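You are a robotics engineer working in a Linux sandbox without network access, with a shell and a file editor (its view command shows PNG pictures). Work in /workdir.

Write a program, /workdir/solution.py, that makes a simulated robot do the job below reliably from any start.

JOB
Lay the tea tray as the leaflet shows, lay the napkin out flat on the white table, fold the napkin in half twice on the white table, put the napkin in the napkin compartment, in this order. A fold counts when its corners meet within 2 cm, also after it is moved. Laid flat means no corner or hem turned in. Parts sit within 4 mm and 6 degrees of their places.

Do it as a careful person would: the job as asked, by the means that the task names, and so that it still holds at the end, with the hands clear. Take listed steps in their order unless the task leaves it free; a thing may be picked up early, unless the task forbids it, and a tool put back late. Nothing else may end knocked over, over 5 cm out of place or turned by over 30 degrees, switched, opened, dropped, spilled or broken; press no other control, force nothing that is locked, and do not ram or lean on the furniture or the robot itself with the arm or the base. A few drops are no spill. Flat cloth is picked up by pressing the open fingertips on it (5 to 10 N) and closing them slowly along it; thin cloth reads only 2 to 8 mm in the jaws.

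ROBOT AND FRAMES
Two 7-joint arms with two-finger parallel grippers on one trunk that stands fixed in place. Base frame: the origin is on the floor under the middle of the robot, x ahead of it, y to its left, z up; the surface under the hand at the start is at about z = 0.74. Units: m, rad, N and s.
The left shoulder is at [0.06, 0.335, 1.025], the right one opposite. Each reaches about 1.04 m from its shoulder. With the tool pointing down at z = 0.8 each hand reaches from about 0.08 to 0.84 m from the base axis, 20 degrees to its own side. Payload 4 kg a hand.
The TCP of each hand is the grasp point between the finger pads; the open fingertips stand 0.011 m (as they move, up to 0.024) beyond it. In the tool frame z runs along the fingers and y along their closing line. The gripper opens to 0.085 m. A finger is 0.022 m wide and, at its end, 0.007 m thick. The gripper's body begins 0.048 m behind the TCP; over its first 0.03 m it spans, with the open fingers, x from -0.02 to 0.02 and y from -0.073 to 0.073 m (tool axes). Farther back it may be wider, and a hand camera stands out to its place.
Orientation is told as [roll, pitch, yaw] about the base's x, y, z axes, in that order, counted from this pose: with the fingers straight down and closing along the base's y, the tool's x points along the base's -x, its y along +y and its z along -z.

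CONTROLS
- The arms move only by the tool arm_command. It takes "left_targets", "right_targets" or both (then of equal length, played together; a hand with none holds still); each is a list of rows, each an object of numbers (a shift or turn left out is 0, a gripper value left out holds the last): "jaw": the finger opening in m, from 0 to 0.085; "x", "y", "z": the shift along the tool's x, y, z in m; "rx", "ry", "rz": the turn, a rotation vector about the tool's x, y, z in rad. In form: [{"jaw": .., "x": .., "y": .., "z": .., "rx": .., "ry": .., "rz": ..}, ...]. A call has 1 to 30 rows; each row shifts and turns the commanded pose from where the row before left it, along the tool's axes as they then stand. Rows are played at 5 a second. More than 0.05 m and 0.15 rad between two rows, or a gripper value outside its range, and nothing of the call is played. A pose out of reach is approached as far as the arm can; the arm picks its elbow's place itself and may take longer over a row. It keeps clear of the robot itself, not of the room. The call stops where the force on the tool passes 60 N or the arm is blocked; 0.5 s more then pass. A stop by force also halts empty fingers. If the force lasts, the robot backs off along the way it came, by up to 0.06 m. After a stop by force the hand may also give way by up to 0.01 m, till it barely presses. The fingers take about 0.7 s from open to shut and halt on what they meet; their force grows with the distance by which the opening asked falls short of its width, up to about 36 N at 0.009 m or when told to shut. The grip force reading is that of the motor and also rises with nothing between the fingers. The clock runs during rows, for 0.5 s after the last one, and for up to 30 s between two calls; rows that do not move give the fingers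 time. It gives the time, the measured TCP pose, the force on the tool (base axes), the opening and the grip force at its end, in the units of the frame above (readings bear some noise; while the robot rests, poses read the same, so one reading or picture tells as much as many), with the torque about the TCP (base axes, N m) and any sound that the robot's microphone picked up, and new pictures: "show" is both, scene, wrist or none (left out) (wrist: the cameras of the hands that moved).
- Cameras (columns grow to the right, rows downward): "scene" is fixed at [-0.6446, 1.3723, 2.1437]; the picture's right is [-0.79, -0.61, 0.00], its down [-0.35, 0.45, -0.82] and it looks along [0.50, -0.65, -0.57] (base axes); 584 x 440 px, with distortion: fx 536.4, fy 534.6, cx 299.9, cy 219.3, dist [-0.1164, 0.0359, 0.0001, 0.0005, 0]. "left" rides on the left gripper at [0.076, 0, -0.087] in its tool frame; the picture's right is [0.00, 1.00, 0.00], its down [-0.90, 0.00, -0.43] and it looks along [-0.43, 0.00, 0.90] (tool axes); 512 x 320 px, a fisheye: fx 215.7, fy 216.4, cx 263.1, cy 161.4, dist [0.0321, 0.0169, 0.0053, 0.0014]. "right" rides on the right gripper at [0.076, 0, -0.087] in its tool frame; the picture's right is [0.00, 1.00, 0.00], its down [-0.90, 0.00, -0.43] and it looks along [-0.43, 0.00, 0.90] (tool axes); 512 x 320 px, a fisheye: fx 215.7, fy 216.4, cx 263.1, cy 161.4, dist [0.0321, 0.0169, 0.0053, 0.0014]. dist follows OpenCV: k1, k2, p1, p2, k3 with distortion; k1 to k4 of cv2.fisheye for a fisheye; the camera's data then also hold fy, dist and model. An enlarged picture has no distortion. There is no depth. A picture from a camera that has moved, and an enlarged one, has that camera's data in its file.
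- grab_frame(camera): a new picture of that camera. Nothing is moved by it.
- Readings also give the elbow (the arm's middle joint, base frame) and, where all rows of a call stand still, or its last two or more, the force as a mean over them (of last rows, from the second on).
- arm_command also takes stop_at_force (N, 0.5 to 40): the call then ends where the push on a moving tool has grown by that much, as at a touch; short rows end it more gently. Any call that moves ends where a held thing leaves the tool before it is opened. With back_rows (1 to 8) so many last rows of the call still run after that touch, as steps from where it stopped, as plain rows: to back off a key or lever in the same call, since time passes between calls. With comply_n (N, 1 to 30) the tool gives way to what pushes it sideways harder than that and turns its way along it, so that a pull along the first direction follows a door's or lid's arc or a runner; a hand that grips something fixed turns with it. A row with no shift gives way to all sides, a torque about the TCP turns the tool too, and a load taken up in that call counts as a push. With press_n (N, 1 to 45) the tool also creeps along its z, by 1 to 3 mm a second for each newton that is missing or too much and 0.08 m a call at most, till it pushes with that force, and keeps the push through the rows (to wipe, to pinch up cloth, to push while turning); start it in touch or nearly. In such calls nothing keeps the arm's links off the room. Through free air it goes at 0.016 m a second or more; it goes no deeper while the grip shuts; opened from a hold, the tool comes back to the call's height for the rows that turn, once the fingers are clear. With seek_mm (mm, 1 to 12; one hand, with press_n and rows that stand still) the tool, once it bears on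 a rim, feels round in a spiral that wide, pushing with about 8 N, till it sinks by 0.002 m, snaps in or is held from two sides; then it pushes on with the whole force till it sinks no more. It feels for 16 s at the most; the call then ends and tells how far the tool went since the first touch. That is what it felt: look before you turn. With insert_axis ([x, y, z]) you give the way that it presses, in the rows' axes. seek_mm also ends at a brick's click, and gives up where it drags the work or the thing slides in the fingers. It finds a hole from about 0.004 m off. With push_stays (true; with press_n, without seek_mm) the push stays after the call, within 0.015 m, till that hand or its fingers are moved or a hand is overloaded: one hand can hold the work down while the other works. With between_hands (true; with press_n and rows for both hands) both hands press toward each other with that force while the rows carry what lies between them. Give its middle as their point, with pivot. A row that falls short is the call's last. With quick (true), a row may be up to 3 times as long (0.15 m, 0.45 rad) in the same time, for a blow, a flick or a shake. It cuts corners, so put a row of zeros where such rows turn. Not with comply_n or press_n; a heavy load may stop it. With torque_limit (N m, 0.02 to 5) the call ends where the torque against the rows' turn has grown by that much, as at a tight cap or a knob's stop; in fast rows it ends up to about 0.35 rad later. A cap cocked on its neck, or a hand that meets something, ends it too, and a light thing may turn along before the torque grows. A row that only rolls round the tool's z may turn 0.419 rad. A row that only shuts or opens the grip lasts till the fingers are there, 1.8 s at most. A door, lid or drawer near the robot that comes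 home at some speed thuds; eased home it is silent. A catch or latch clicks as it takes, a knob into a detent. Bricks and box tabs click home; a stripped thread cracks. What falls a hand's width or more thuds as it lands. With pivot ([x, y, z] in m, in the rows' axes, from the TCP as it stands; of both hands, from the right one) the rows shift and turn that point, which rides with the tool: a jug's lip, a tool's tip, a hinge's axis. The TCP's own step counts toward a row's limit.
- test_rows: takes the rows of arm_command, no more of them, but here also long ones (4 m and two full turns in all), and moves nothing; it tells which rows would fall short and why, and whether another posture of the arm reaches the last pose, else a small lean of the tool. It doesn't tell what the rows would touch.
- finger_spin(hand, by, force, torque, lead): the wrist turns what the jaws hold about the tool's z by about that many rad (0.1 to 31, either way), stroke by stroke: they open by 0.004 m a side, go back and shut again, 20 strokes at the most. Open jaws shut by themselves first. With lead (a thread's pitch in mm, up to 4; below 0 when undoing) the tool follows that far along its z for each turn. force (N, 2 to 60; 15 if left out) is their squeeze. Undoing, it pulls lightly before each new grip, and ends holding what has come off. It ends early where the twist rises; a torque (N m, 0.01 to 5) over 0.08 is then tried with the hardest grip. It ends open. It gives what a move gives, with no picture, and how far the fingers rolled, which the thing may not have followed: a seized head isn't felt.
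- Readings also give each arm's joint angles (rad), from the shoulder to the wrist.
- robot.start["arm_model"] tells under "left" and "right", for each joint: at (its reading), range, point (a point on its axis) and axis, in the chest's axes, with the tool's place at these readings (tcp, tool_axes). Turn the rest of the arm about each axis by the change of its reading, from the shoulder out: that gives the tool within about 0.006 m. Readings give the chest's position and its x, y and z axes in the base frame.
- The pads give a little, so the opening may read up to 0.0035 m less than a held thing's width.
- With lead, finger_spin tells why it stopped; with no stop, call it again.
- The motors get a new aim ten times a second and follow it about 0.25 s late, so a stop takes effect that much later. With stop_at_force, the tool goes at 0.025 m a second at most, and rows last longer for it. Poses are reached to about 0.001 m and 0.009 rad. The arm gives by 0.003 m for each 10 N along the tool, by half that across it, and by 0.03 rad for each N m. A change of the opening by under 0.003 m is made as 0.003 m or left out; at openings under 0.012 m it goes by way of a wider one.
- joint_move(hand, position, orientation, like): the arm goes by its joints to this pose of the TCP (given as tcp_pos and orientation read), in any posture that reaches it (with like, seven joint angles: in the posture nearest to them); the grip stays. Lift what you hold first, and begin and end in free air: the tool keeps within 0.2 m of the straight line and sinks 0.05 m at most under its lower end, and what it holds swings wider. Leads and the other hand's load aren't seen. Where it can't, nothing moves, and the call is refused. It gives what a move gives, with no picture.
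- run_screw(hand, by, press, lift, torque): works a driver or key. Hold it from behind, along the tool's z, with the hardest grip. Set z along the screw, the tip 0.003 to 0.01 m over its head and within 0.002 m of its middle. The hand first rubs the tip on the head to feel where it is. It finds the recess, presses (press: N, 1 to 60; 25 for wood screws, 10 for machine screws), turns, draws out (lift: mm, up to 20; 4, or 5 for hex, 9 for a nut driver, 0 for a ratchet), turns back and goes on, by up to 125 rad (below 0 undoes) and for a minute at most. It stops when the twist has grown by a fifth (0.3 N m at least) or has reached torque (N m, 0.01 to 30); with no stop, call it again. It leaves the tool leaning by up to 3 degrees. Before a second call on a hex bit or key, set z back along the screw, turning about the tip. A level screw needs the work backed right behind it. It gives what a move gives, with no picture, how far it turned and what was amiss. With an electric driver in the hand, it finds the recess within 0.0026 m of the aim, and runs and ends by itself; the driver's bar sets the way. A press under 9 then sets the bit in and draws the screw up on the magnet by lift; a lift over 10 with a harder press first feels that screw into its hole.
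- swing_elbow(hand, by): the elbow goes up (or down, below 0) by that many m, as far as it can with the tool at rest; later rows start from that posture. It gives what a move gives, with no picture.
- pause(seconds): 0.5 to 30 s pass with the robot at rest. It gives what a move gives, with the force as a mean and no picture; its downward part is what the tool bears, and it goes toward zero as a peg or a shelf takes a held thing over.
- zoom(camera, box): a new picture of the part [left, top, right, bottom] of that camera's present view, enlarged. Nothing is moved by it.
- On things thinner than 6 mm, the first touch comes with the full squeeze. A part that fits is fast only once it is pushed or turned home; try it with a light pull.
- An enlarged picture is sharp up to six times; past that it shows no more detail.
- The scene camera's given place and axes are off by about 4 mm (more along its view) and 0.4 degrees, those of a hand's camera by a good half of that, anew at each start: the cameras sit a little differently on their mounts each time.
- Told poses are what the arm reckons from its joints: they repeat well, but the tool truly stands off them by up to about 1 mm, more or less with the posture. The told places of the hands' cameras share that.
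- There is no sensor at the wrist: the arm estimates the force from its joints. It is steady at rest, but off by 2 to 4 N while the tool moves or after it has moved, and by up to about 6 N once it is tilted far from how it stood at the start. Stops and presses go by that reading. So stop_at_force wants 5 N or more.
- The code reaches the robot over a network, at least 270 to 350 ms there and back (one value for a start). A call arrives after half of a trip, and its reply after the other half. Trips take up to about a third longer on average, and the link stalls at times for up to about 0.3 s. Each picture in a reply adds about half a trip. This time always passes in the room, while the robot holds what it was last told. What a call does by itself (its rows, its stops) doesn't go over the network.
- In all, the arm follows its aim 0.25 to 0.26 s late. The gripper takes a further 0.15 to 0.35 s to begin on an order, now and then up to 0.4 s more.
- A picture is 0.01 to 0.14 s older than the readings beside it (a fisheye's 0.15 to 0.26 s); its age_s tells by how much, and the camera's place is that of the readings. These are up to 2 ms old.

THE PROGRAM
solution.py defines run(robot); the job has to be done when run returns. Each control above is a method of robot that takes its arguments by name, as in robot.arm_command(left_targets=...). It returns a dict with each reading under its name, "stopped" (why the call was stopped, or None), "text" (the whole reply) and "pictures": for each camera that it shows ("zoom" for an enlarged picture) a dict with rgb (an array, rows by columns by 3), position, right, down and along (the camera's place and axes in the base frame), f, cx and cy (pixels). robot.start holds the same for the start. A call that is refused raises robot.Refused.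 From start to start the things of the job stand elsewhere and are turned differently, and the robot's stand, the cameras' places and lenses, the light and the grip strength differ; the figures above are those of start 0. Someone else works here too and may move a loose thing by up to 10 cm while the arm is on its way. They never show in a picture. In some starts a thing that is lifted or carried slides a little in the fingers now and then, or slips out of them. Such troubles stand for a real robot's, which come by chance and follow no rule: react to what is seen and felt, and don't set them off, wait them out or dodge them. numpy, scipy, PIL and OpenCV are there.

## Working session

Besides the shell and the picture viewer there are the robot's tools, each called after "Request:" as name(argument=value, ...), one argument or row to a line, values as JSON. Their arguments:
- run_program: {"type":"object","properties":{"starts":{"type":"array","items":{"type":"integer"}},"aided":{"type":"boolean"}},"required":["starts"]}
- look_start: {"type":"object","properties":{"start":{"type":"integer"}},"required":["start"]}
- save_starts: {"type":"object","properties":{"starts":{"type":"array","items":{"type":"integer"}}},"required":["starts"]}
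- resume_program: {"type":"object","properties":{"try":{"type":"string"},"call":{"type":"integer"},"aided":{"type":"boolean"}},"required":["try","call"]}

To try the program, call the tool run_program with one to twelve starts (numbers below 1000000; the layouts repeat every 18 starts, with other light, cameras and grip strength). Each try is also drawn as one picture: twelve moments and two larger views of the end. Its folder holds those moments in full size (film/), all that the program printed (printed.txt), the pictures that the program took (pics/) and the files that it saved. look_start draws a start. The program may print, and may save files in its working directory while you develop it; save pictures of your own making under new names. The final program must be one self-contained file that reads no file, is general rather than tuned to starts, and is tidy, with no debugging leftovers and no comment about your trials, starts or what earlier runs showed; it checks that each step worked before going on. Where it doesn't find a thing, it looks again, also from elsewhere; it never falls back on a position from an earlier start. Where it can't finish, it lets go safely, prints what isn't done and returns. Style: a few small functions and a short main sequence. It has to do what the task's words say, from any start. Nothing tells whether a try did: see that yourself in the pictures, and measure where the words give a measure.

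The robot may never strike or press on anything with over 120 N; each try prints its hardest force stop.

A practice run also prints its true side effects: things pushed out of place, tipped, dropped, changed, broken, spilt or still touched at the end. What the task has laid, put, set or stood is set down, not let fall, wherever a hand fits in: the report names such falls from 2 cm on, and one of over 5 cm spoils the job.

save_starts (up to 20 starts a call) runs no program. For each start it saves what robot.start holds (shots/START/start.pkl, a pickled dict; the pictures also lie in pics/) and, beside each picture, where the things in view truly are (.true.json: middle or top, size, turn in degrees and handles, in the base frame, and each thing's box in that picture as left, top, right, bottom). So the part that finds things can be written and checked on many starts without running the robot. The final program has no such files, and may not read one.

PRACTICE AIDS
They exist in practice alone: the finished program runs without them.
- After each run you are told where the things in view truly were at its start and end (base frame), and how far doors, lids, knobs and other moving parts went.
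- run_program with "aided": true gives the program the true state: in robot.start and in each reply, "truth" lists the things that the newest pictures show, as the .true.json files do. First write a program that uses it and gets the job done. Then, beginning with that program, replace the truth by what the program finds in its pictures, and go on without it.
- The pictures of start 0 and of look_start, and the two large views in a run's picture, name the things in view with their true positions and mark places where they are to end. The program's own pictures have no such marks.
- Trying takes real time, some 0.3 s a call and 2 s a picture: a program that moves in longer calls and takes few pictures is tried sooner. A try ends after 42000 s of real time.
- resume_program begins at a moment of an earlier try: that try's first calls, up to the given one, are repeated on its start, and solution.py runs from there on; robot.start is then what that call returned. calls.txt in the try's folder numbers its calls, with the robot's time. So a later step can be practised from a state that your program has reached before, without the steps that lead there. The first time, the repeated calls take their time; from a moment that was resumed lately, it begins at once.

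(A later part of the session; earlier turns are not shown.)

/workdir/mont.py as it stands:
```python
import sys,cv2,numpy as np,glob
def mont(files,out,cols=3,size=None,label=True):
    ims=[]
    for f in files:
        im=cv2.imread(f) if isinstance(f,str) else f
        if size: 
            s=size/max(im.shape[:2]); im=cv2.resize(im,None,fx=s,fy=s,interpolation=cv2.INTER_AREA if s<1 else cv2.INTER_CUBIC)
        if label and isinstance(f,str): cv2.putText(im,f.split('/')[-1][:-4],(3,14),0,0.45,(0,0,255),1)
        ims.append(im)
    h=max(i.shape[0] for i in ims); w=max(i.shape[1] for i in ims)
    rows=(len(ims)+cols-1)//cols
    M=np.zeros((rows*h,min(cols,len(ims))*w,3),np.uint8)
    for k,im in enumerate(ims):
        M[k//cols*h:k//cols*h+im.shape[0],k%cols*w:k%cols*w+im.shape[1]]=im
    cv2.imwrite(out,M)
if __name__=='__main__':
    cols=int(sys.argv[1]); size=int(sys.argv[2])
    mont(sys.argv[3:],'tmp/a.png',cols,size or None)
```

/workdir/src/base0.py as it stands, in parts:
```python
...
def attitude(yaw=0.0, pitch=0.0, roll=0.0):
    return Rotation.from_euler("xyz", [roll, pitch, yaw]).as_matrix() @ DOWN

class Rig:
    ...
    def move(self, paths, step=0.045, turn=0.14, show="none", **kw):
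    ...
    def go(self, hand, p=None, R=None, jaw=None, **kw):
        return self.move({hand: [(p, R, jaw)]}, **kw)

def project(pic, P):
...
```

View /workdir/tmp/a.png

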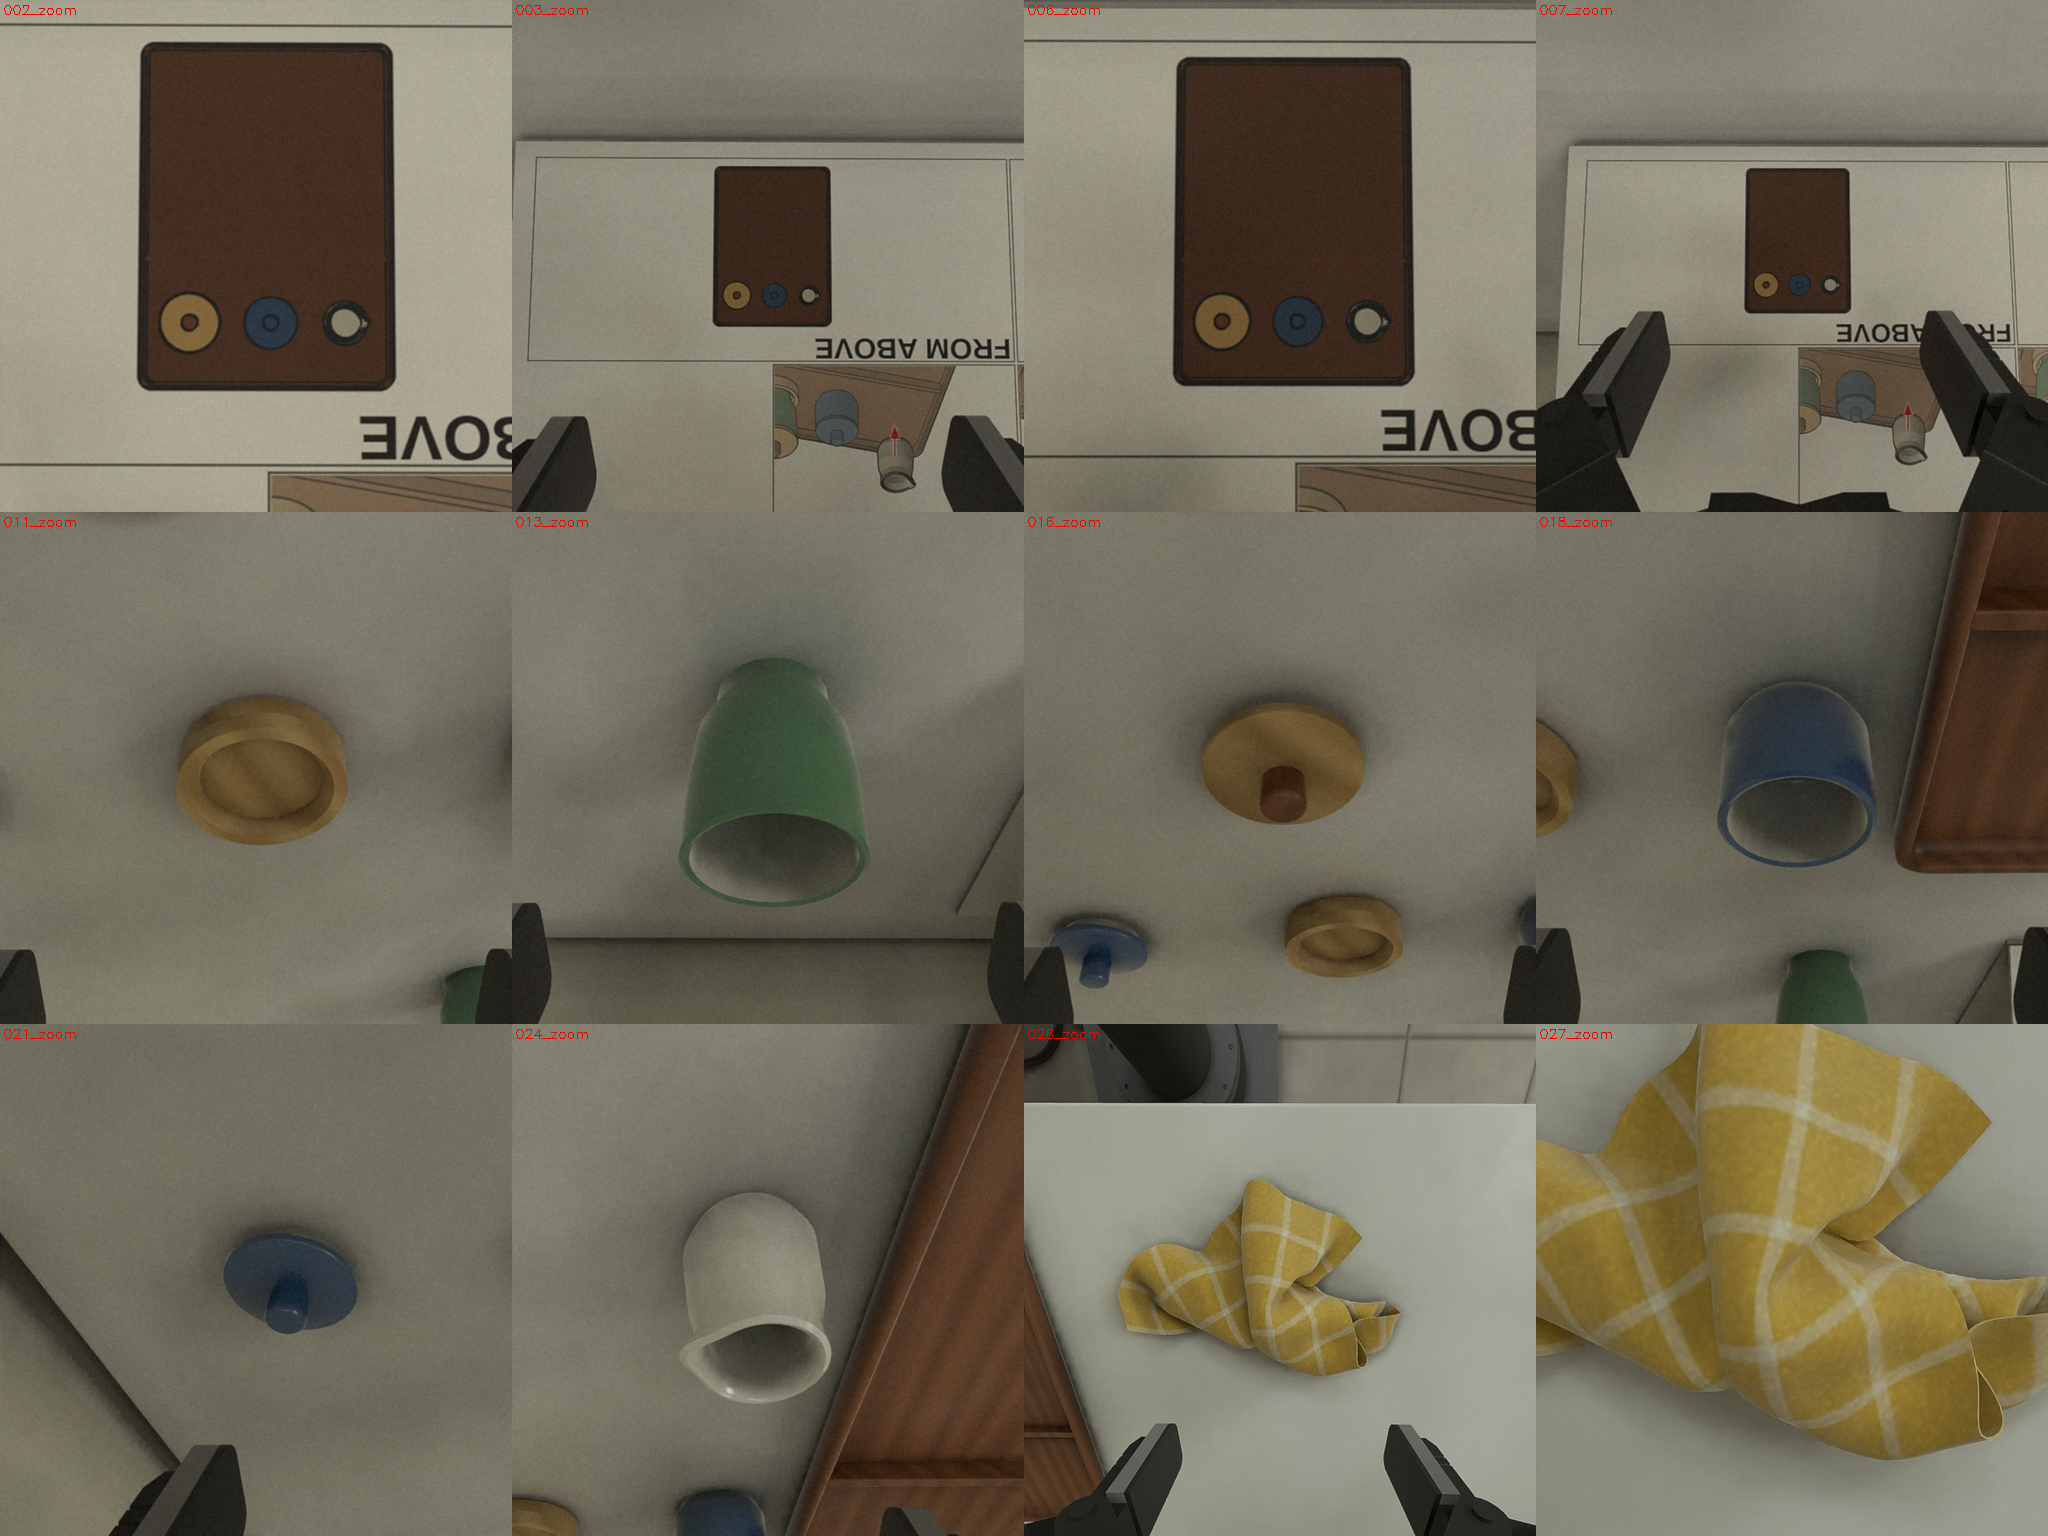

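```bash
cd /workdir; cat > meas.py <<'E'
import cv2,numpy as np
from scipy.ndimage import map_coordinates
for f in ('002','006'):
    im=cv2.imread(f'runs/004_start7/pics/{f}_zoom.png').astype(np.float32)
    g=cv2.GaussianBlur(im.mean(2),(0,0),0.7)
    m=(g<85).astype(np.uint8)
    n,l,st,c=cv2.connectedComponentsWithStats(m); k=1+np.argmax(st[1:,4]); x,y,w,h=st[k,:4]
    def edge(p,d):
        t=np.arange(-10,10,0.1); v=map_coordinates(g,[p[1]+d[1]*t,p[0]+d[0]*t],order=1)
        th=(v[-20:].mean()+v.min())/2; i=np.nonzero(v<th)[0][-1]; return np.array(p)+np.array(d)*t[i]
    L=[]
    for pts in ([edge((x+3,yy),(-1,0)) for yy in range(y+25,y+h-25,4)],[edge((xx,y+2),(0,-1)) for xx in range(x+25,x+w-25,4)],[edge((x+w-3,yy),(1,0)) for yy in range(y+25,y+h-25,4)],[edge((xx,y+h-2),(0,1)) for xx in range(x+25,x+w-25,4)]):
        vx,vy,x0,y0=cv2.fitLine(np.array(pts,np.float32),cv2.DIST_HUBER,0,.01,.01).ravel(); L.append(np.cross([x0,y0,1],[x0+vx,y0+vy,1]))
    C=np.array([np.cross(L[i],L[(i+1)%4]) for i in range(4)]); C=C[:,:2]/C[:,2:]
    print(C)
    S=4; W,H=240,335
    M=cv2.getPerspectiveTransform(C.astype(np.float32),np.float32([[20,20],[20+W,20],[20+W,20+H],[20,20+H]])*S)
    R=cv2.warpPerspective(im,M,((W+40)*S,(H+40)*S),flags=cv2.INTER_CUBIC)
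    cv2.imwrite(f'tmp/rect{f}.png',np.clip(R[220*S:]*1.6,0,255))
    R=cv2.GaussianBlur(R,(0,0),2)
    for name,mask in (('cover',(R[...,2]>85)&(R[...,2]>R[...,0]*1.8)&(R[...,1]>60)),('lid',(R[...,0]>R[...,2]*1.3)&(R[...,0]>45)),('cream',(R[...,0]>70))):
        mask=mask.astype(np.uint8); mask[:250*S]=0; mask[340*S:]=0; mask[:,:30*S]=0; mask[:,250*S:]=0
        cs,_=cv2.findContours(mask,cv2.RETR_EXTERNAL,cv2.CHAIN_APPROX_NONE); c=max(cs,key=cv2.contourArea)
        (u,v),(a,b),_=cv2.fitEllipse(c)
        print(name,'y',u/S-20-W/2,'x',v/S-20-H/2,a/S,b/S)
E
python3 meas.py; python3 mont.py 1 0 tmp/rect002.png tmp/rect006.png
```

```text
[[140.3177966   41.41876508]
 [392.23864761  42.48547706]
 [395.55534709 390.80802021]
 [136.48565905 390.20715058]]
cover y -71.76384735107422 x 103.41876220703125 52.09076690673828 53.09739685058594
lid y 3.751068115234375 x 103.43521118164062 45.82382583618164 46.54218673706055
cream y 73.484375 x 103.40460205078125 25.20787239074707 26.305593490600586
[[152.27668059  56.57524244]
 [386.12389971  57.15864729]
 [390.28426001 385.63162395]
 [148.4020845  385.46922747]]
cover y -71.73439025878906 x 103.44515991210938 51.4796257019043 52.38274383544922
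lid y 3.899261474609375 x 103.38302612304688 45.55874252319336 46.29396438598633
cream y 73.55641174316406 x 103.36019897460938 24.87898063659668 25.842294692993164[ WARN:0@0.448] global loadsave.cpp:1063 imwrite_ Unsupported depth image for selected encoder is fallbacked to CV_8U.
```

View /workdir/tmp/a.png

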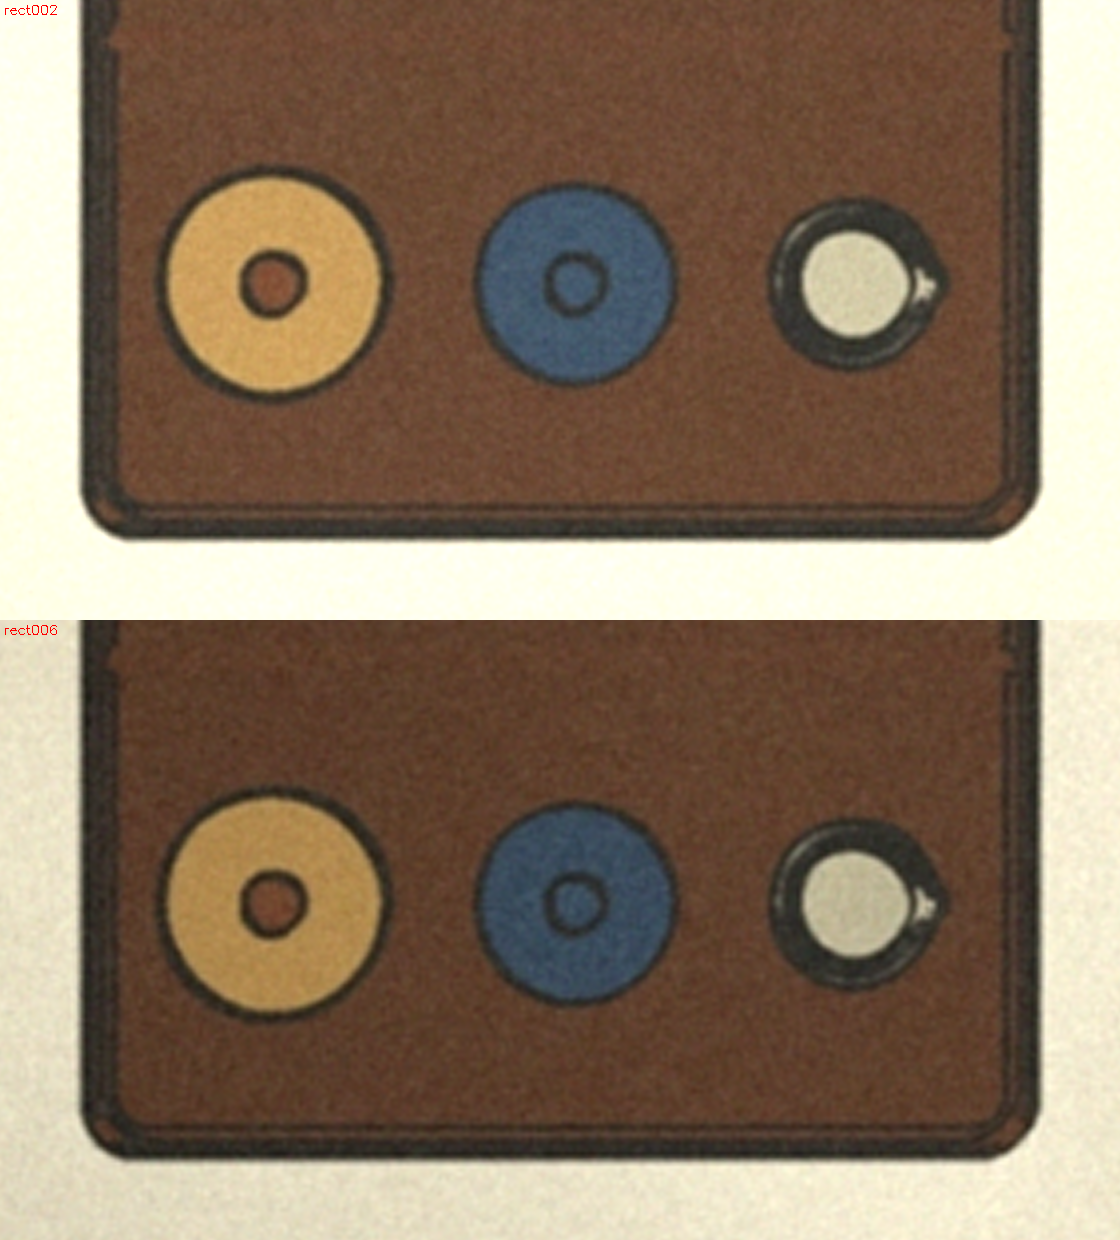

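```bash
cd /workdir
cat > src/e2.py <<'E'
def nap(r):
    t=[t for t in r['truth'] if t['name']=='napkin']
    return t[0] if t else None
def rep(rig,tag,r=None):
    r=r or rig.last
    n=nap(r)
    print(tag,'t',r.get('time'),'real %.0f'%(time.time()-T0),'jaw',r.get('left_gripper_width'),'F',r.get('left_contact_force'),'p',r.get('left_tcp_pos'), n and (n['own_corners'],n['lies_open']))
def szoom(rig,P,half):
    pic=rig.robot.start['pictures']['scene']
    u,v=project(pic,P)[0]
    return rig.robot.zoom(camera='scene',box=[int(u-half*1.3),int(v-half),int(u+half*1.3),int(v+half)])
T0=time.time()
def run(robot):
    rig = Rig(robot)
    c=np.array(nap(robot.start)['own_corners'][2])
    g=c+[0.0,-0.018,0]
    rig.move({'left':[([g[0],g[1],0.85],attitude(np.pi/2*0+0.6),0.04),([g[0],g[1],0.768],None,0.04)],'right':[([0.45,-0.2,1.05],None,None),([0.40,-0.1,1.0],attitude(0,0,0),None)]},show='wrist')
    rep(rig,'above')
    rig.last=robot.arm_command(left_targets=[{'jaw':0.04}]*3+[{'jaw':j} for j in np.linspace(0.035,0,8)]+[{'jaw':0}]*3,press_n=7,show='wrist')
    print(rig.last['text'])
    rep(rig,'pinched')
    rig.go('left',[g[0],g[1],0.9],show='wrist'); rep(rig,'lift')
    rig.go('left',[0.45,0.3,1.25],show='wrist'); rep(rig,'lift2')
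    rig.go('right',[0.45,0.0,1.0],attitude(np.pi/2,-1.0),show='both'); rep(rig,'look')
    r=robot.zoom(camera='right',box=[130,0,390,260]); rep(rig,'zoom',r)
    rig.move({'left':[([0.45,0.2,1.12],None,None),([0.45,0.55,0.79],None,None),([0.45,0.62,0.775],None,None)]},step=0.03,show='both'); rep(rig,'drag')
    rig.go('left',jaw=0.04)
    rig.go('left',[0.5,0.42,1.0],attitude(),show='wrist'); rep(rig,'after')
    r=robot.zoom(camera='left',box=[130,0,390,260]); rep(rig,'zoom',r)
E
cat src/base0.py src/e2.py > solution.py
```

```text
(no output)
```

Request:
run_program(
  starts=[7],
  aided=true,
)

```text
start 7: the program ran to its end; ended at 30 s after 10 calls; force stops 0; side effects: none; picture: runs/005_start7/film.png
truly, at the start (base frame, m): coaster middle [0.618, -0.35, 0.748], turned -149.0 degrees; teacup middle [0.797, -0.225, 0.773], turned -95.0 degrees; teacup cover middle [0.496, -0.379, 0.753], turned 51.0 degrees; sugar pot middle [0.604, -0.241, 0.761], turned 2.0 degrees; sugar pot lid middle [0.63, -0.475, 0.753], turned 136.0 degrees; creamer middle [0.423, -0.244, 0.766], turned 80.0 degrees; napkin middle [0.423, 0.24, 0.76], its own corners [[0.477, 0.258, 0.741], [0.423, 0.329, 0.744], [0.374, 0.301, 0.741], [0.437, 0.124, 0.778]], 24% lying open; white table top [0.645, 0.12, 0.74], turned 90.0 degrees; napkin compartment top [0.445, -0.08, 0.746], turned -90.0 degrees; tea tray middle [0.505, -0.08, 0.749], turned -90.0 degrees; leaflet middle [0.862, 0.088, 0.873], turned -90.0 degrees
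truly, at the end (base frame, m): coaster middle [0.618, -0.35, 0.748], turned -149.0 degrees; teacup middle [0.797, -0.225, 0.773], turned -95.0 degrees; teacup cover middle [0.496, -0.379, 0.753], turned 51.0 degrees; sugar pot middle [0.604, -0.241, 0.761], turned 2.0 degrees; sugar pot lid middle [0.63, -0.475, 0.753], turned 136.0 degrees; creamer middle [0.423, -0.244, 0.766], turned 80.0 degrees; napkin middle [0.445, 0.435, 0.744], its own corners [[0.402, 0.252, 0.745], [0.429, 0.418, 0.741], [0.452, 0.632, 0.752], [0.447, 0.429, 0.742]], 53% lying open; white table top [0.645, 0.12, 0.74], turned 90.0 degrees; napkin compartment top [0.445, -0.08, 0.746], turned -90.0 degrees; tea tray middle [0.505, -0.08, 0.749], turned -90.0 degrees
0403 F [-1.4, -0.5, -0.4] p [0.3732, 0.2826, 0.7682] ([[0.477, 0.258, 0.741], [0.423, 0.329, 0.744], [0.371, 0.291, 0.757], [0.438, 0.123, 0.777]], 0.23)
time: 8.2
left_tcp_pos: [0.3753, 0.282, 0.7657]
left_orientation: [-0.005, -0.002, 0.597]
left_contact_force: [-0.8, -0.3, 6.9]
left_mean force: [-0.29, -0.51, 6.59]
left_torque: [-0.22, -0.28, 0.0]
left_gripper_width: 0.0017
left_grip_force: 42.4
left_joint angles: [-0.07, 0.606, -0.288, 2.272, 0.527, 0.321, 1.871]
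left_elbow: [0.2969, 0.3521, 1.3719]
right_tcp_pos: [0.4, -0.1001, 1.0003]
right_orientation: [0.0, -0.002, 0.002]
right_contact_force: [1.0, -0.5, -0.4]
right_mean force: [0.96, -0.49, -0.38]
right_torque: [0.14, 0.1, 0.09]
right_gripper_width: 0.0853
right_grip_force: 0.0
right_joint angles: [-0.129, 0.496, -1.084, 1.648, 0.456, 1.276, 2.101]
right_elbow: [0.2519, -0.3638, 1.398]
left joints allow a turn about the tool's z of: [1.92, -6.283]
chest position: [-0.0, 0.0001, 1.0248]
chest axes: [[1.0, 0.0, 0.0001], [0.0, 1.0, 0.0001], [-0.0001, -0.0001, 1.0]]
pinched t 8.2 real 50 jaw 0.0017 F [-0.8, -0.3, 6.9] p [0.3753, 0.282, 0.7657] ([[0.477, 0.258, 0.741], [0.425, 0.33, 0.745], [0.384, 0.288, 0.753], [0.444, 0.122, 0.772]], 0.24)
lift t 9.8 real 64 jaw 0.0017 F [-0.5, 1.7, -1.4] p [0.373, 0.283, 0.8968] ([[0.477, 0.259, 0.741], [0.426, 0.331, 0.745], [0.382, 0.289, 0.884], [0.375, 0.127, 0.769]], 0.24)
lift2 t 12.9 real 83 jaw 0.0017 F [-0.2, 0.9, -1.1] p [0.4485, 0.3003, 1.2502] ([[0.401, 0.269, 0.868], [0.458, 0.325, 0.969], [0.457, 0.306, 1.238], [0.451, 0.319, 0.993]], 0.12)
STOPPED stopped in row 12 (right hand): the arm was blocked; the commanded pose is now the measured one
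look t 16.3 real 104 jaw 0.0017 F [-1.2, 0.9, 0.1] p [0.4485, 0.3008, 1.2501] ([[0.385, 0.28, 0.869], [0.453, 0.333, 0.97], [0.457, 0.307, 1.238], [0.448, 0.326, 0.994]], 0.12)
zoom t None real 110 jaw None F None p None ([[0.386, 0.272, 0.869], [0.449, 0.335, 0.97], [0.457, 0.307, 1.238], [0.445, 0.328, 0.994]], 0.12)
drag t 23.4 real 148 jaw 0.0017 F [-1.4, 2.0, -1.7] p [0.4493, 0.6184, 0.774] ([[0.402, 0.252, 0.745], [0.429, 0.418, 0.741], [0.458, 0.625, 0.762], [0.447, 0.43, 0.742]], 0.52)
after t 28.7 real 164 jaw 0.0403 F [-1.9, 0.6, -1.7] p [0.5006, 0.421, 0.9999] ([[0.402, 0.252, 0.745], [0.429, 0.418, 0.741], [0.452, 0.632, 0.752], [0.447, 0.429, 0.742]], 0.53)
zoom t None real 166 jaw None F None p None ([[0.402, 0.252, 0.745], [0.429, 0.418, 0.741], [0.452, 0.632, 0.752], [0.447, 0.429, 0.742]], 0.53)
```

```bash
cd /workdir; d=$(ls -d runs/*|tail -1); grep -E "real|STOP|press" $d/printed.txt; python3 mont.py 4 512 $(ls $d/pics/*.png | tail -n +4)
```

```text
above t 2.7 real 9 jaw 0.0403 F [-1.4, -0.5, -0.4] p [0.3732, 0.2826, 0.7682] ([[0.477, 0.258, 0.741], [0.423, 0.329, 0.744], [0.371, 0.291, 0.757], [0.438, 0.123, 0.777]], 0.23)
pinched t 8.2 real 50 jaw 0.0017 F [-0.8, -0.3, 6.9] p [0.3753, 0.282, 0.7657] ([[0.477, 0.258, 0.741], [0.425, 0.33, 0.745], [0.384, 0.288, 0.753], [0.444, 0.122, 0.772]], 0.24)
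lift t 9.8 real 64 jaw 0.0017 F [-0.5, 1.7, -1.4] p [0.373, 0.283, 0.8968] ([[0.477, 0.259, 0.741], [0.426, 0.331, 0.745], [0.382, 0.289, 0.884], [0.375, 0.127, 0.769]], 0.24)
lift2 t 12.9 real 83 jaw 0.0017 F [-0.2, 0.9, -1.1] p [0.4485, 0.3003, 1.2502] ([[0.401, 0.269, 0.868], [0.458, 0.325, 0.969], [0.457, 0.306, 1.238], [0.451, 0.319, 0.993]], 0.12)
STOPPED stopped in row 12 (right hand): the arm was blocked; the commanded pose is now the measured one
look t 16.3 real 104 jaw 0.0017 F [-1.2, 0.9, 0.1] p [0.4485, 0.3008, 1.2501] ([[0.385, 0.28, 0.869], [0.453, 0.333, 0.97], [0.457, 0.307, 1.238], [0.448, 0.326, 0.994]], 0.12)
zoom t None real 110 jaw None F None p None ([[0.386, 0.272, 0.869], [0.449, 0.335, 0.97], [0.457, 0.307, 1.238], [0.445, 0.328, 0.994]], 0.12)
drag t 23.4 real 148 jaw 0.0017 F [-1.4, 2.0, -1.7] p [0.4493, 0.6184, 0.774] ([[0.402, 0.252, 0.745], [0.429, 0.418, 0.741], [0.458, 0.625, 0.762], [0.447, 0.43, 0.742]], 0.52)
after t 28.7 real 164 jaw 0.0403 F [-1.9, 0.6, -1.7] p [0.5006, 0.421, 0.9999] ([[0.402, 0.252, 0.745], [0.429, 0.418, 0.741], [0.452, 0.632, 0.752], [0.447, 0.429, 0.742]], 0.53)
zoom t None real 166 jaw None F None p None ([[0.402, 0.252, 0.745], [0.429, 0.418, 0.741], [0.452, 0.632, 0.752], [0.447, 0.429, 0.742]], 0.53)
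```

View /workdir/tmp/a.png

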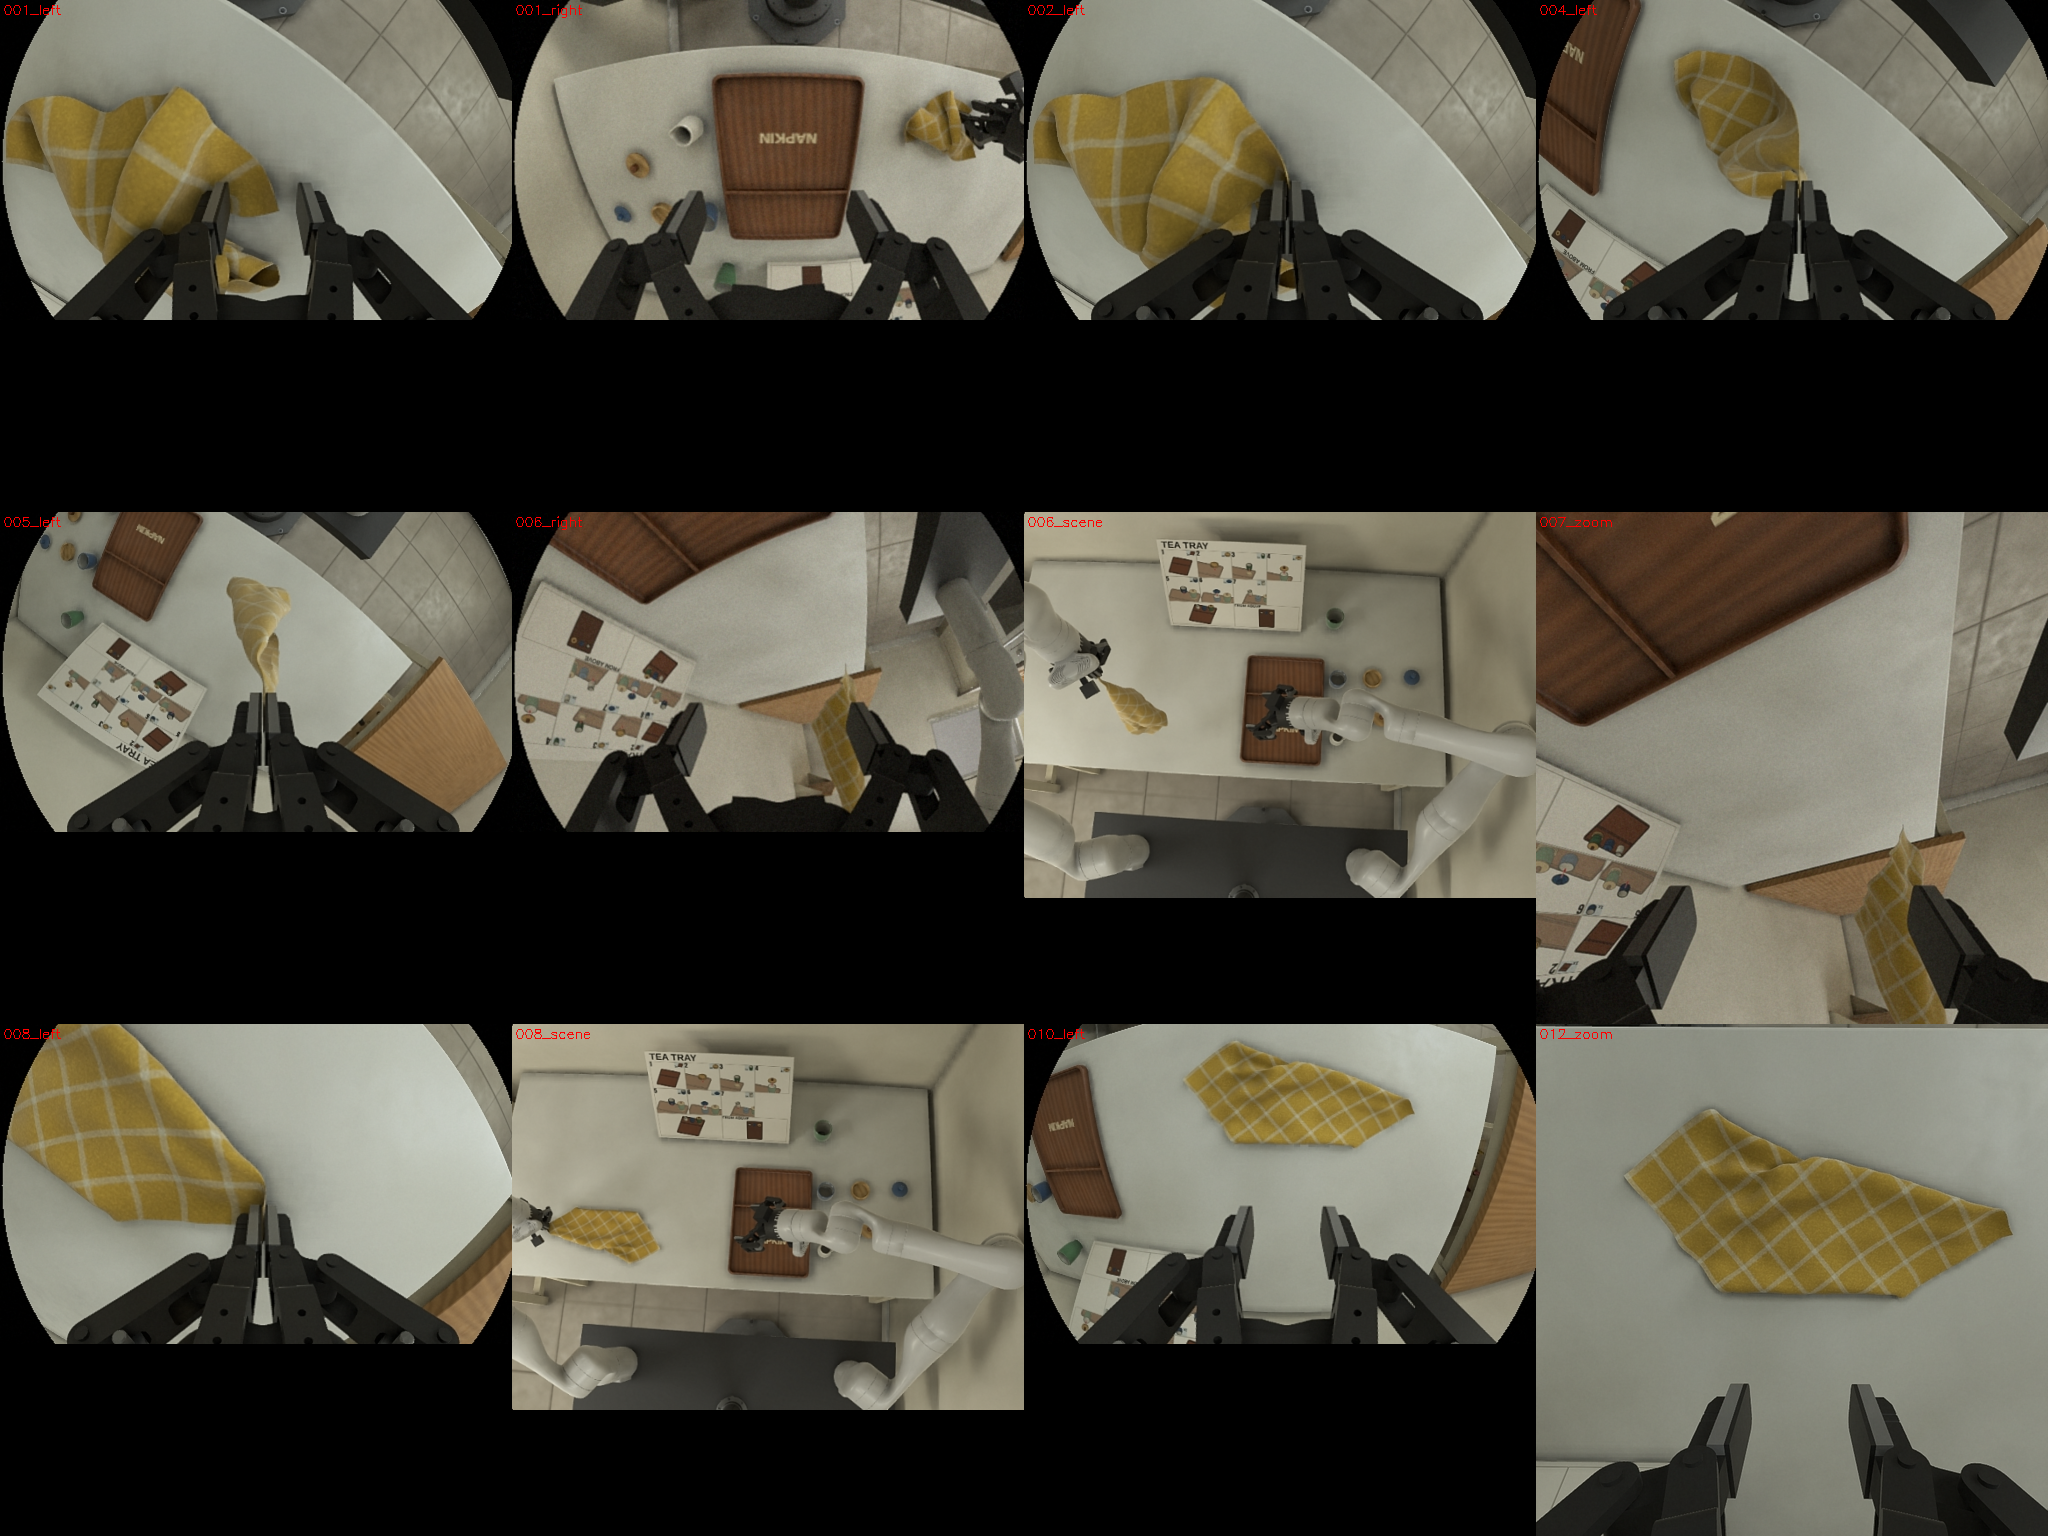

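```bash
cd /workdir; which gcc cc clang g++ tcc
python3 - <<'E'
import json,numpy as np
for s in range(18):
    T={}
    for c in ('scene','left','right'):
        for t in json.load(open(f'shots/{s}/pics/000_{c}.true.json'))['things']: T[t['name']]=t
    tx,ty=T['white table']['top'][:2]
    L=T.get('leaflet')
    out=f'{s} tx {tx} ty {ty} '
    if L:
        a=np.radians(L['yaw']); u=np.array([np.cos(a),np.sin(a)]); v=np.array([-u[1],u[0]]); c=np.array(L['centre'][:2])
        fr=c+u*.21-v*.0965; fl=c-u*.21-v*.0965
        out+=f'leaf front right {np.round(fr-[tx,ty],3)} left {np.round(fl-[tx,ty],3)}'
        best=9
        for n in ('coaster','teacup','teacup cover','sugar pot','sugar pot lid','creamer'):
            p=np.array(T[n]['centre'][:2])-c; d=np.hypot(max(abs(p@u)-.21,0),max(abs(p@v)-.0965,0)); 
            if d<best: best,bn=d,n
        out+=f' nearest {bn} {best:.3f}'
    P=np.array([T[n]['centre'][:2] for n in ('coaster','teacup','teacup cover','sugar pot','sugar pot lid','creamer')])
    D=np.linalg.norm(P[:,None]-P,axis=2)+np.eye(6)
    print(out,'| parts x',np.round([P[:,0].min()-tx,P[:,0].max()-tx],3),'y',np.round([P[:,1].min()-ty,P[:,1].max()-ty],3),'mind %.3f'%D.min(),'reach %.3f %.3f'%tuple(np.sort(np.linalg.norm(P-[.06,-.335],axis=1))[[0,-1]]))
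E
python3 - <<'E'
import pickle,numpy as np
for s in range(0,18,2):
    d=pickle.load(open(f'/workdir/shots/{s}/start.pkl','rb'))
    for h in ('left','right'):
        p=d['pictures'][h]; print(s,h,np.round(p['position']-d[h+'_tcp_pos'],4),p['along'],p['f'],p['cx'],p['cy'],p['dist'],d[h+'_elbow'])
E
```

```text
0 tx 0.595 ty 0.07 leaf front right [ 0.064 -0.21 ] left [0.1   0.209] nearest sugar pot 0.160 | parts x [-0.293  0.06 ] y [-0.556 -0.37 ] mind 0.086 reach 0.250 0.596
1 tx 0.745 ty 0.02  | parts x [-0.286  0.028] y [-0.62  -0.378] mind 0.080 reach 0.400 0.724
2 tx 0.695 ty 0.02 leaf front right [ 0.137 -0.304] left [0.064 0.11 ] nearest sugar pot 0.054 | parts x [-0.212  0.18 ] y [-0.576 -0.351] mind 0.113 reach 0.461 0.815
3 tx 0.745 ty 0.07  | parts x [-0.278  0.072] y [-0.598 -0.384] mind 0.112 reach 0.450 0.758
4 tx 0.695 ty 0.02  | parts x [-0.29   0.031] y [-0.604 -0.375] mind 0.096 reach 0.364 0.681
5 tx 0.595 ty 0.07 leaf front right [ 0.134 -0.298] left [0.068 0.117] nearest sugar pot 0.197 | parts x [-0.278  0.019] y [-0.551 -0.376] mind 0.073 reach 0.289 0.569
6 tx 0.695 ty 0.07 leaf front right [ 0.056 -0.302] left [0.085 0.117] nearest sugar pot 0.129 | parts x [-0.253  0.015] y [-0.597 -0.404] mind 0.099 reach 0.383 0.663
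7 tx 0.645 ty 0.12 leaf front right [ 0.12  -0.242] left [0.12  0.178] nearest teacup 0.103 | parts x [-0.222  0.152] y [-0.595 -0.345] mind 0.110 reach 0.374 0.745
8 tx 0.695 ty -0.03 leaf front right [ 0.055 -0.224] left [0.077 0.196] nearest teacup 0.106 | parts x [-0.308  0.157] y [-0.536 -0.335] mind 0.101 reach 0.383 0.793
9 tx 0.745 ty 0.07  | parts x [-0.32   0.148] y [-0.593 -0.379] mind 0.128 reach 0.411 0.833
10 tx 0.645 ty 0.07 leaf front right [ 0.098 -0.437] left [ 0.047 -0.02 ] nearest sugar pot 0.114 | parts x [-0.259  0.037] y [-0.572 -0.364] mind 0.096 reach 0.332 0.636
11 tx 0.645 ty -0.03  | parts x [-0.218  0.037] y [-0.569 -0.392] mind 0.084 reach 0.417 0.645
12 tx 0.645 ty -0.03 leaf front right [ 0.09  -0.339] left [0.112 0.081] nearest sugar pot 0.064 | parts x [-0.273  0.071] y [-0.535 -0.366] mind 0.098 reach 0.345 0.663
13 tx 0.695 ty 0.02  | parts x [-0.325  0.109] y [-0.583 -0.383] mind 0.085 reach 0.312 0.746
14 tx 0.595 ty 0.02 leaf front right [ 0.057 -0.277] left [0.123 0.138] nearest teacup 0.086 | parts x [-0.266  0.12 ] y [-0.623 -0.374] mind 0.090 reach 0.270 0.655
15 tx 0.695 ty 0.07 leaf front right [ 0.137 -0.295] left [0.043 0.114] nearest sugar pot 0.166 | parts x [-0.271  0.006] y [-0.554 -0.382] mind 0.086 reach 0.364 0.648
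16 tx 0.745 ty 0.07  | parts x [-0.274  0.035] y [-0.537 -0.387] mind 0.090 reach 0.411 0.726
17 tx 0.645 ty 0.07  | parts x [-0.279  0.056] y [-0.593 -0.389] mind 0.107 reach 0.306 0.641
0 left [-0.0755  0.0006  0.0874] [ 4.305e-01 -2.000e-04 -9.026e-01] 215.7 263.1 161.4 [0.0321 0.0169 0.0053 0.0014] [0.2879, 0.317, 1.3777]
0 right [-0.0755 -0.0003  0.0878] [ 4.316e-01  6.000e-04 -9.021e-01] 215.7 263.1 161.4 [0.0321 0.0169 0.0053 0.0014] [0.263, -0.4948, 1.3538]
2 left [-0.0754  0.0004  0.0874] [ 4.308e-01 -4.000e-04 -9.024e-01] 215.7 263.1 161.4 [0.0321 0.0169 0.0053 0.0014] [0.2951, 0.2961, 1.372]
2 right [-0.0758 -0.0004  0.0876] [ 4.310e-01 -4.000e-04 -9.023e-01] 215.7 263.1 161.4 [0.0321 0.0169 0.0053 0.0014] [0.2081, -0.5541, 1.349]
4 left [-0.0751 -0.0004  0.0871] [ 0.431  -0.002  -0.9024] 215.7 263.1 161.4 [0.0321 0.0169 0.0053 0.0014] [0.221, 0.3329, 1.4141]
4 right [-0.076  -0.0002  0.0878] [ 4.311e-01  5.000e-04 -9.023e-01] 215.7 263.1 161.4 [0.0321 0.0169 0.0053 0.0014] [0.206, -0.5379, 1.3602]
6 left [-0.0762  0.0002  0.0876] [ 4.319e-01 -2.000e-04 -9.019e-01] 215.7 263.1 161.4 [0.0321 0.0169 0.0053 0.0014] [0.296, 0.3069, 1.3728]
6 right [-0.0754  0.0003  0.0872] [ 4.322e-01  3.000e-04 -9.017e-01] 215.7 263.1 161.4 [0.0321 0.0169 0.0053 0.0014] [0.2481, -0.232, 1.3881]
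8 left [-0.0754  0.0008  0.0874] [ 0.4312 -0.     -0.9022] 215.7 263.1 161.4 [0.0321 0.0169 0.0053 0.0014] [0.297, 0.3062, 1.3721]
8 right [-0.0755 -0.0003  0.0873] [ 0.4311 -0.0021 -0.9023] 215.7 263.1 161.4 [0.0321 0.0169 0.0053 0.0014] [0.1079, -0.376, 1.4399]
10 left [-0.0755  0.0007  0.0874] [ 4.316e-01  2.000e-04 -9.021e-01] 215.7 263.1 161.4 [0.0321 0.0169 0.0053 0.0014] [0.292, 0.3169, 1.375]
10 right [-0.0758 -0.0004  0.0876] [ 4.323e-01  5.000e-04 -9.018e-01] 215.7 263.1 161.4 [0.0321 0.0169 0.0053 0.0014] [0.2189, -0.2129, 1.396]
12 left [-0.0759  0.0002  0.0873] [ 4.310e-01  2.000e-04 -9.024e-01] 215.7 263.1 161.4 [0.0321 0.0169 0.0053 0.0014] [0.2951, 0.2309, 1.3591]
12 right [-0.0754 -0.0003  0.0871] [ 0.432   0.     -0.9018] 215.7 263.1 161.4 [0.0321 0.0169 0.0053 0.0014] [0.1841, -0.552, 1.3609]
14 left [-0.0763  0.0006  0.0874] [ 4.317e-01  3.000e-04 -9.020e-01] 215.7 263.1 161.4 [0.0321 0.0169 0.0053 0.0014] [0.2671, 0.3159, 1.3911]
14 right [-0.0754 -0.0001  0.0873] [ 0.4322  0.0011 -0.9018] 215.7 263.1 161.4 [0.0321 0.0169 0.0053 0.0014] [0.221, -0.242, 1.4039]
16 left [-0.0765  0.0005  0.0875] [ 4.313e-01  8.000e-04 -9.022e-01] 215.7 263.1 161.4 [0.0321 0.0169 0.0053 0.0014] [0.216, 0.284, 1.413]
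16 right [-0.0753 -0.0003  0.0874] [ 0.432   0.0038 -0.9019] 215.7 263.1 161.4 [0.0321 0.0169 0.0053 0.0014] [0.2251, -0.2089, 1.3931]which: no gcc in (/usr/local/sbin:/usr/local/bin:/usr/sbin:/usr/bin:/sbin:/bin)
which: no cc in (/usr/local/sbin:/usr/local/bin:/usr/sbin:/usr/bin:/sbin:/bin)
which: no clang in (/usr/local/sbin:/usr/local/bin:/usr/sbin:/usr/bin:/sbin:/bin)
which: no g++ in (/usr/local/sbin:/usr/local/bin:/usr/sbin:/usr/bin:/sbin:/bin)
which: no tcc in (/usr/local/sbin:/usr/local/bin:/usr/sbin:/usr/bin:/sbin:/bin)
```

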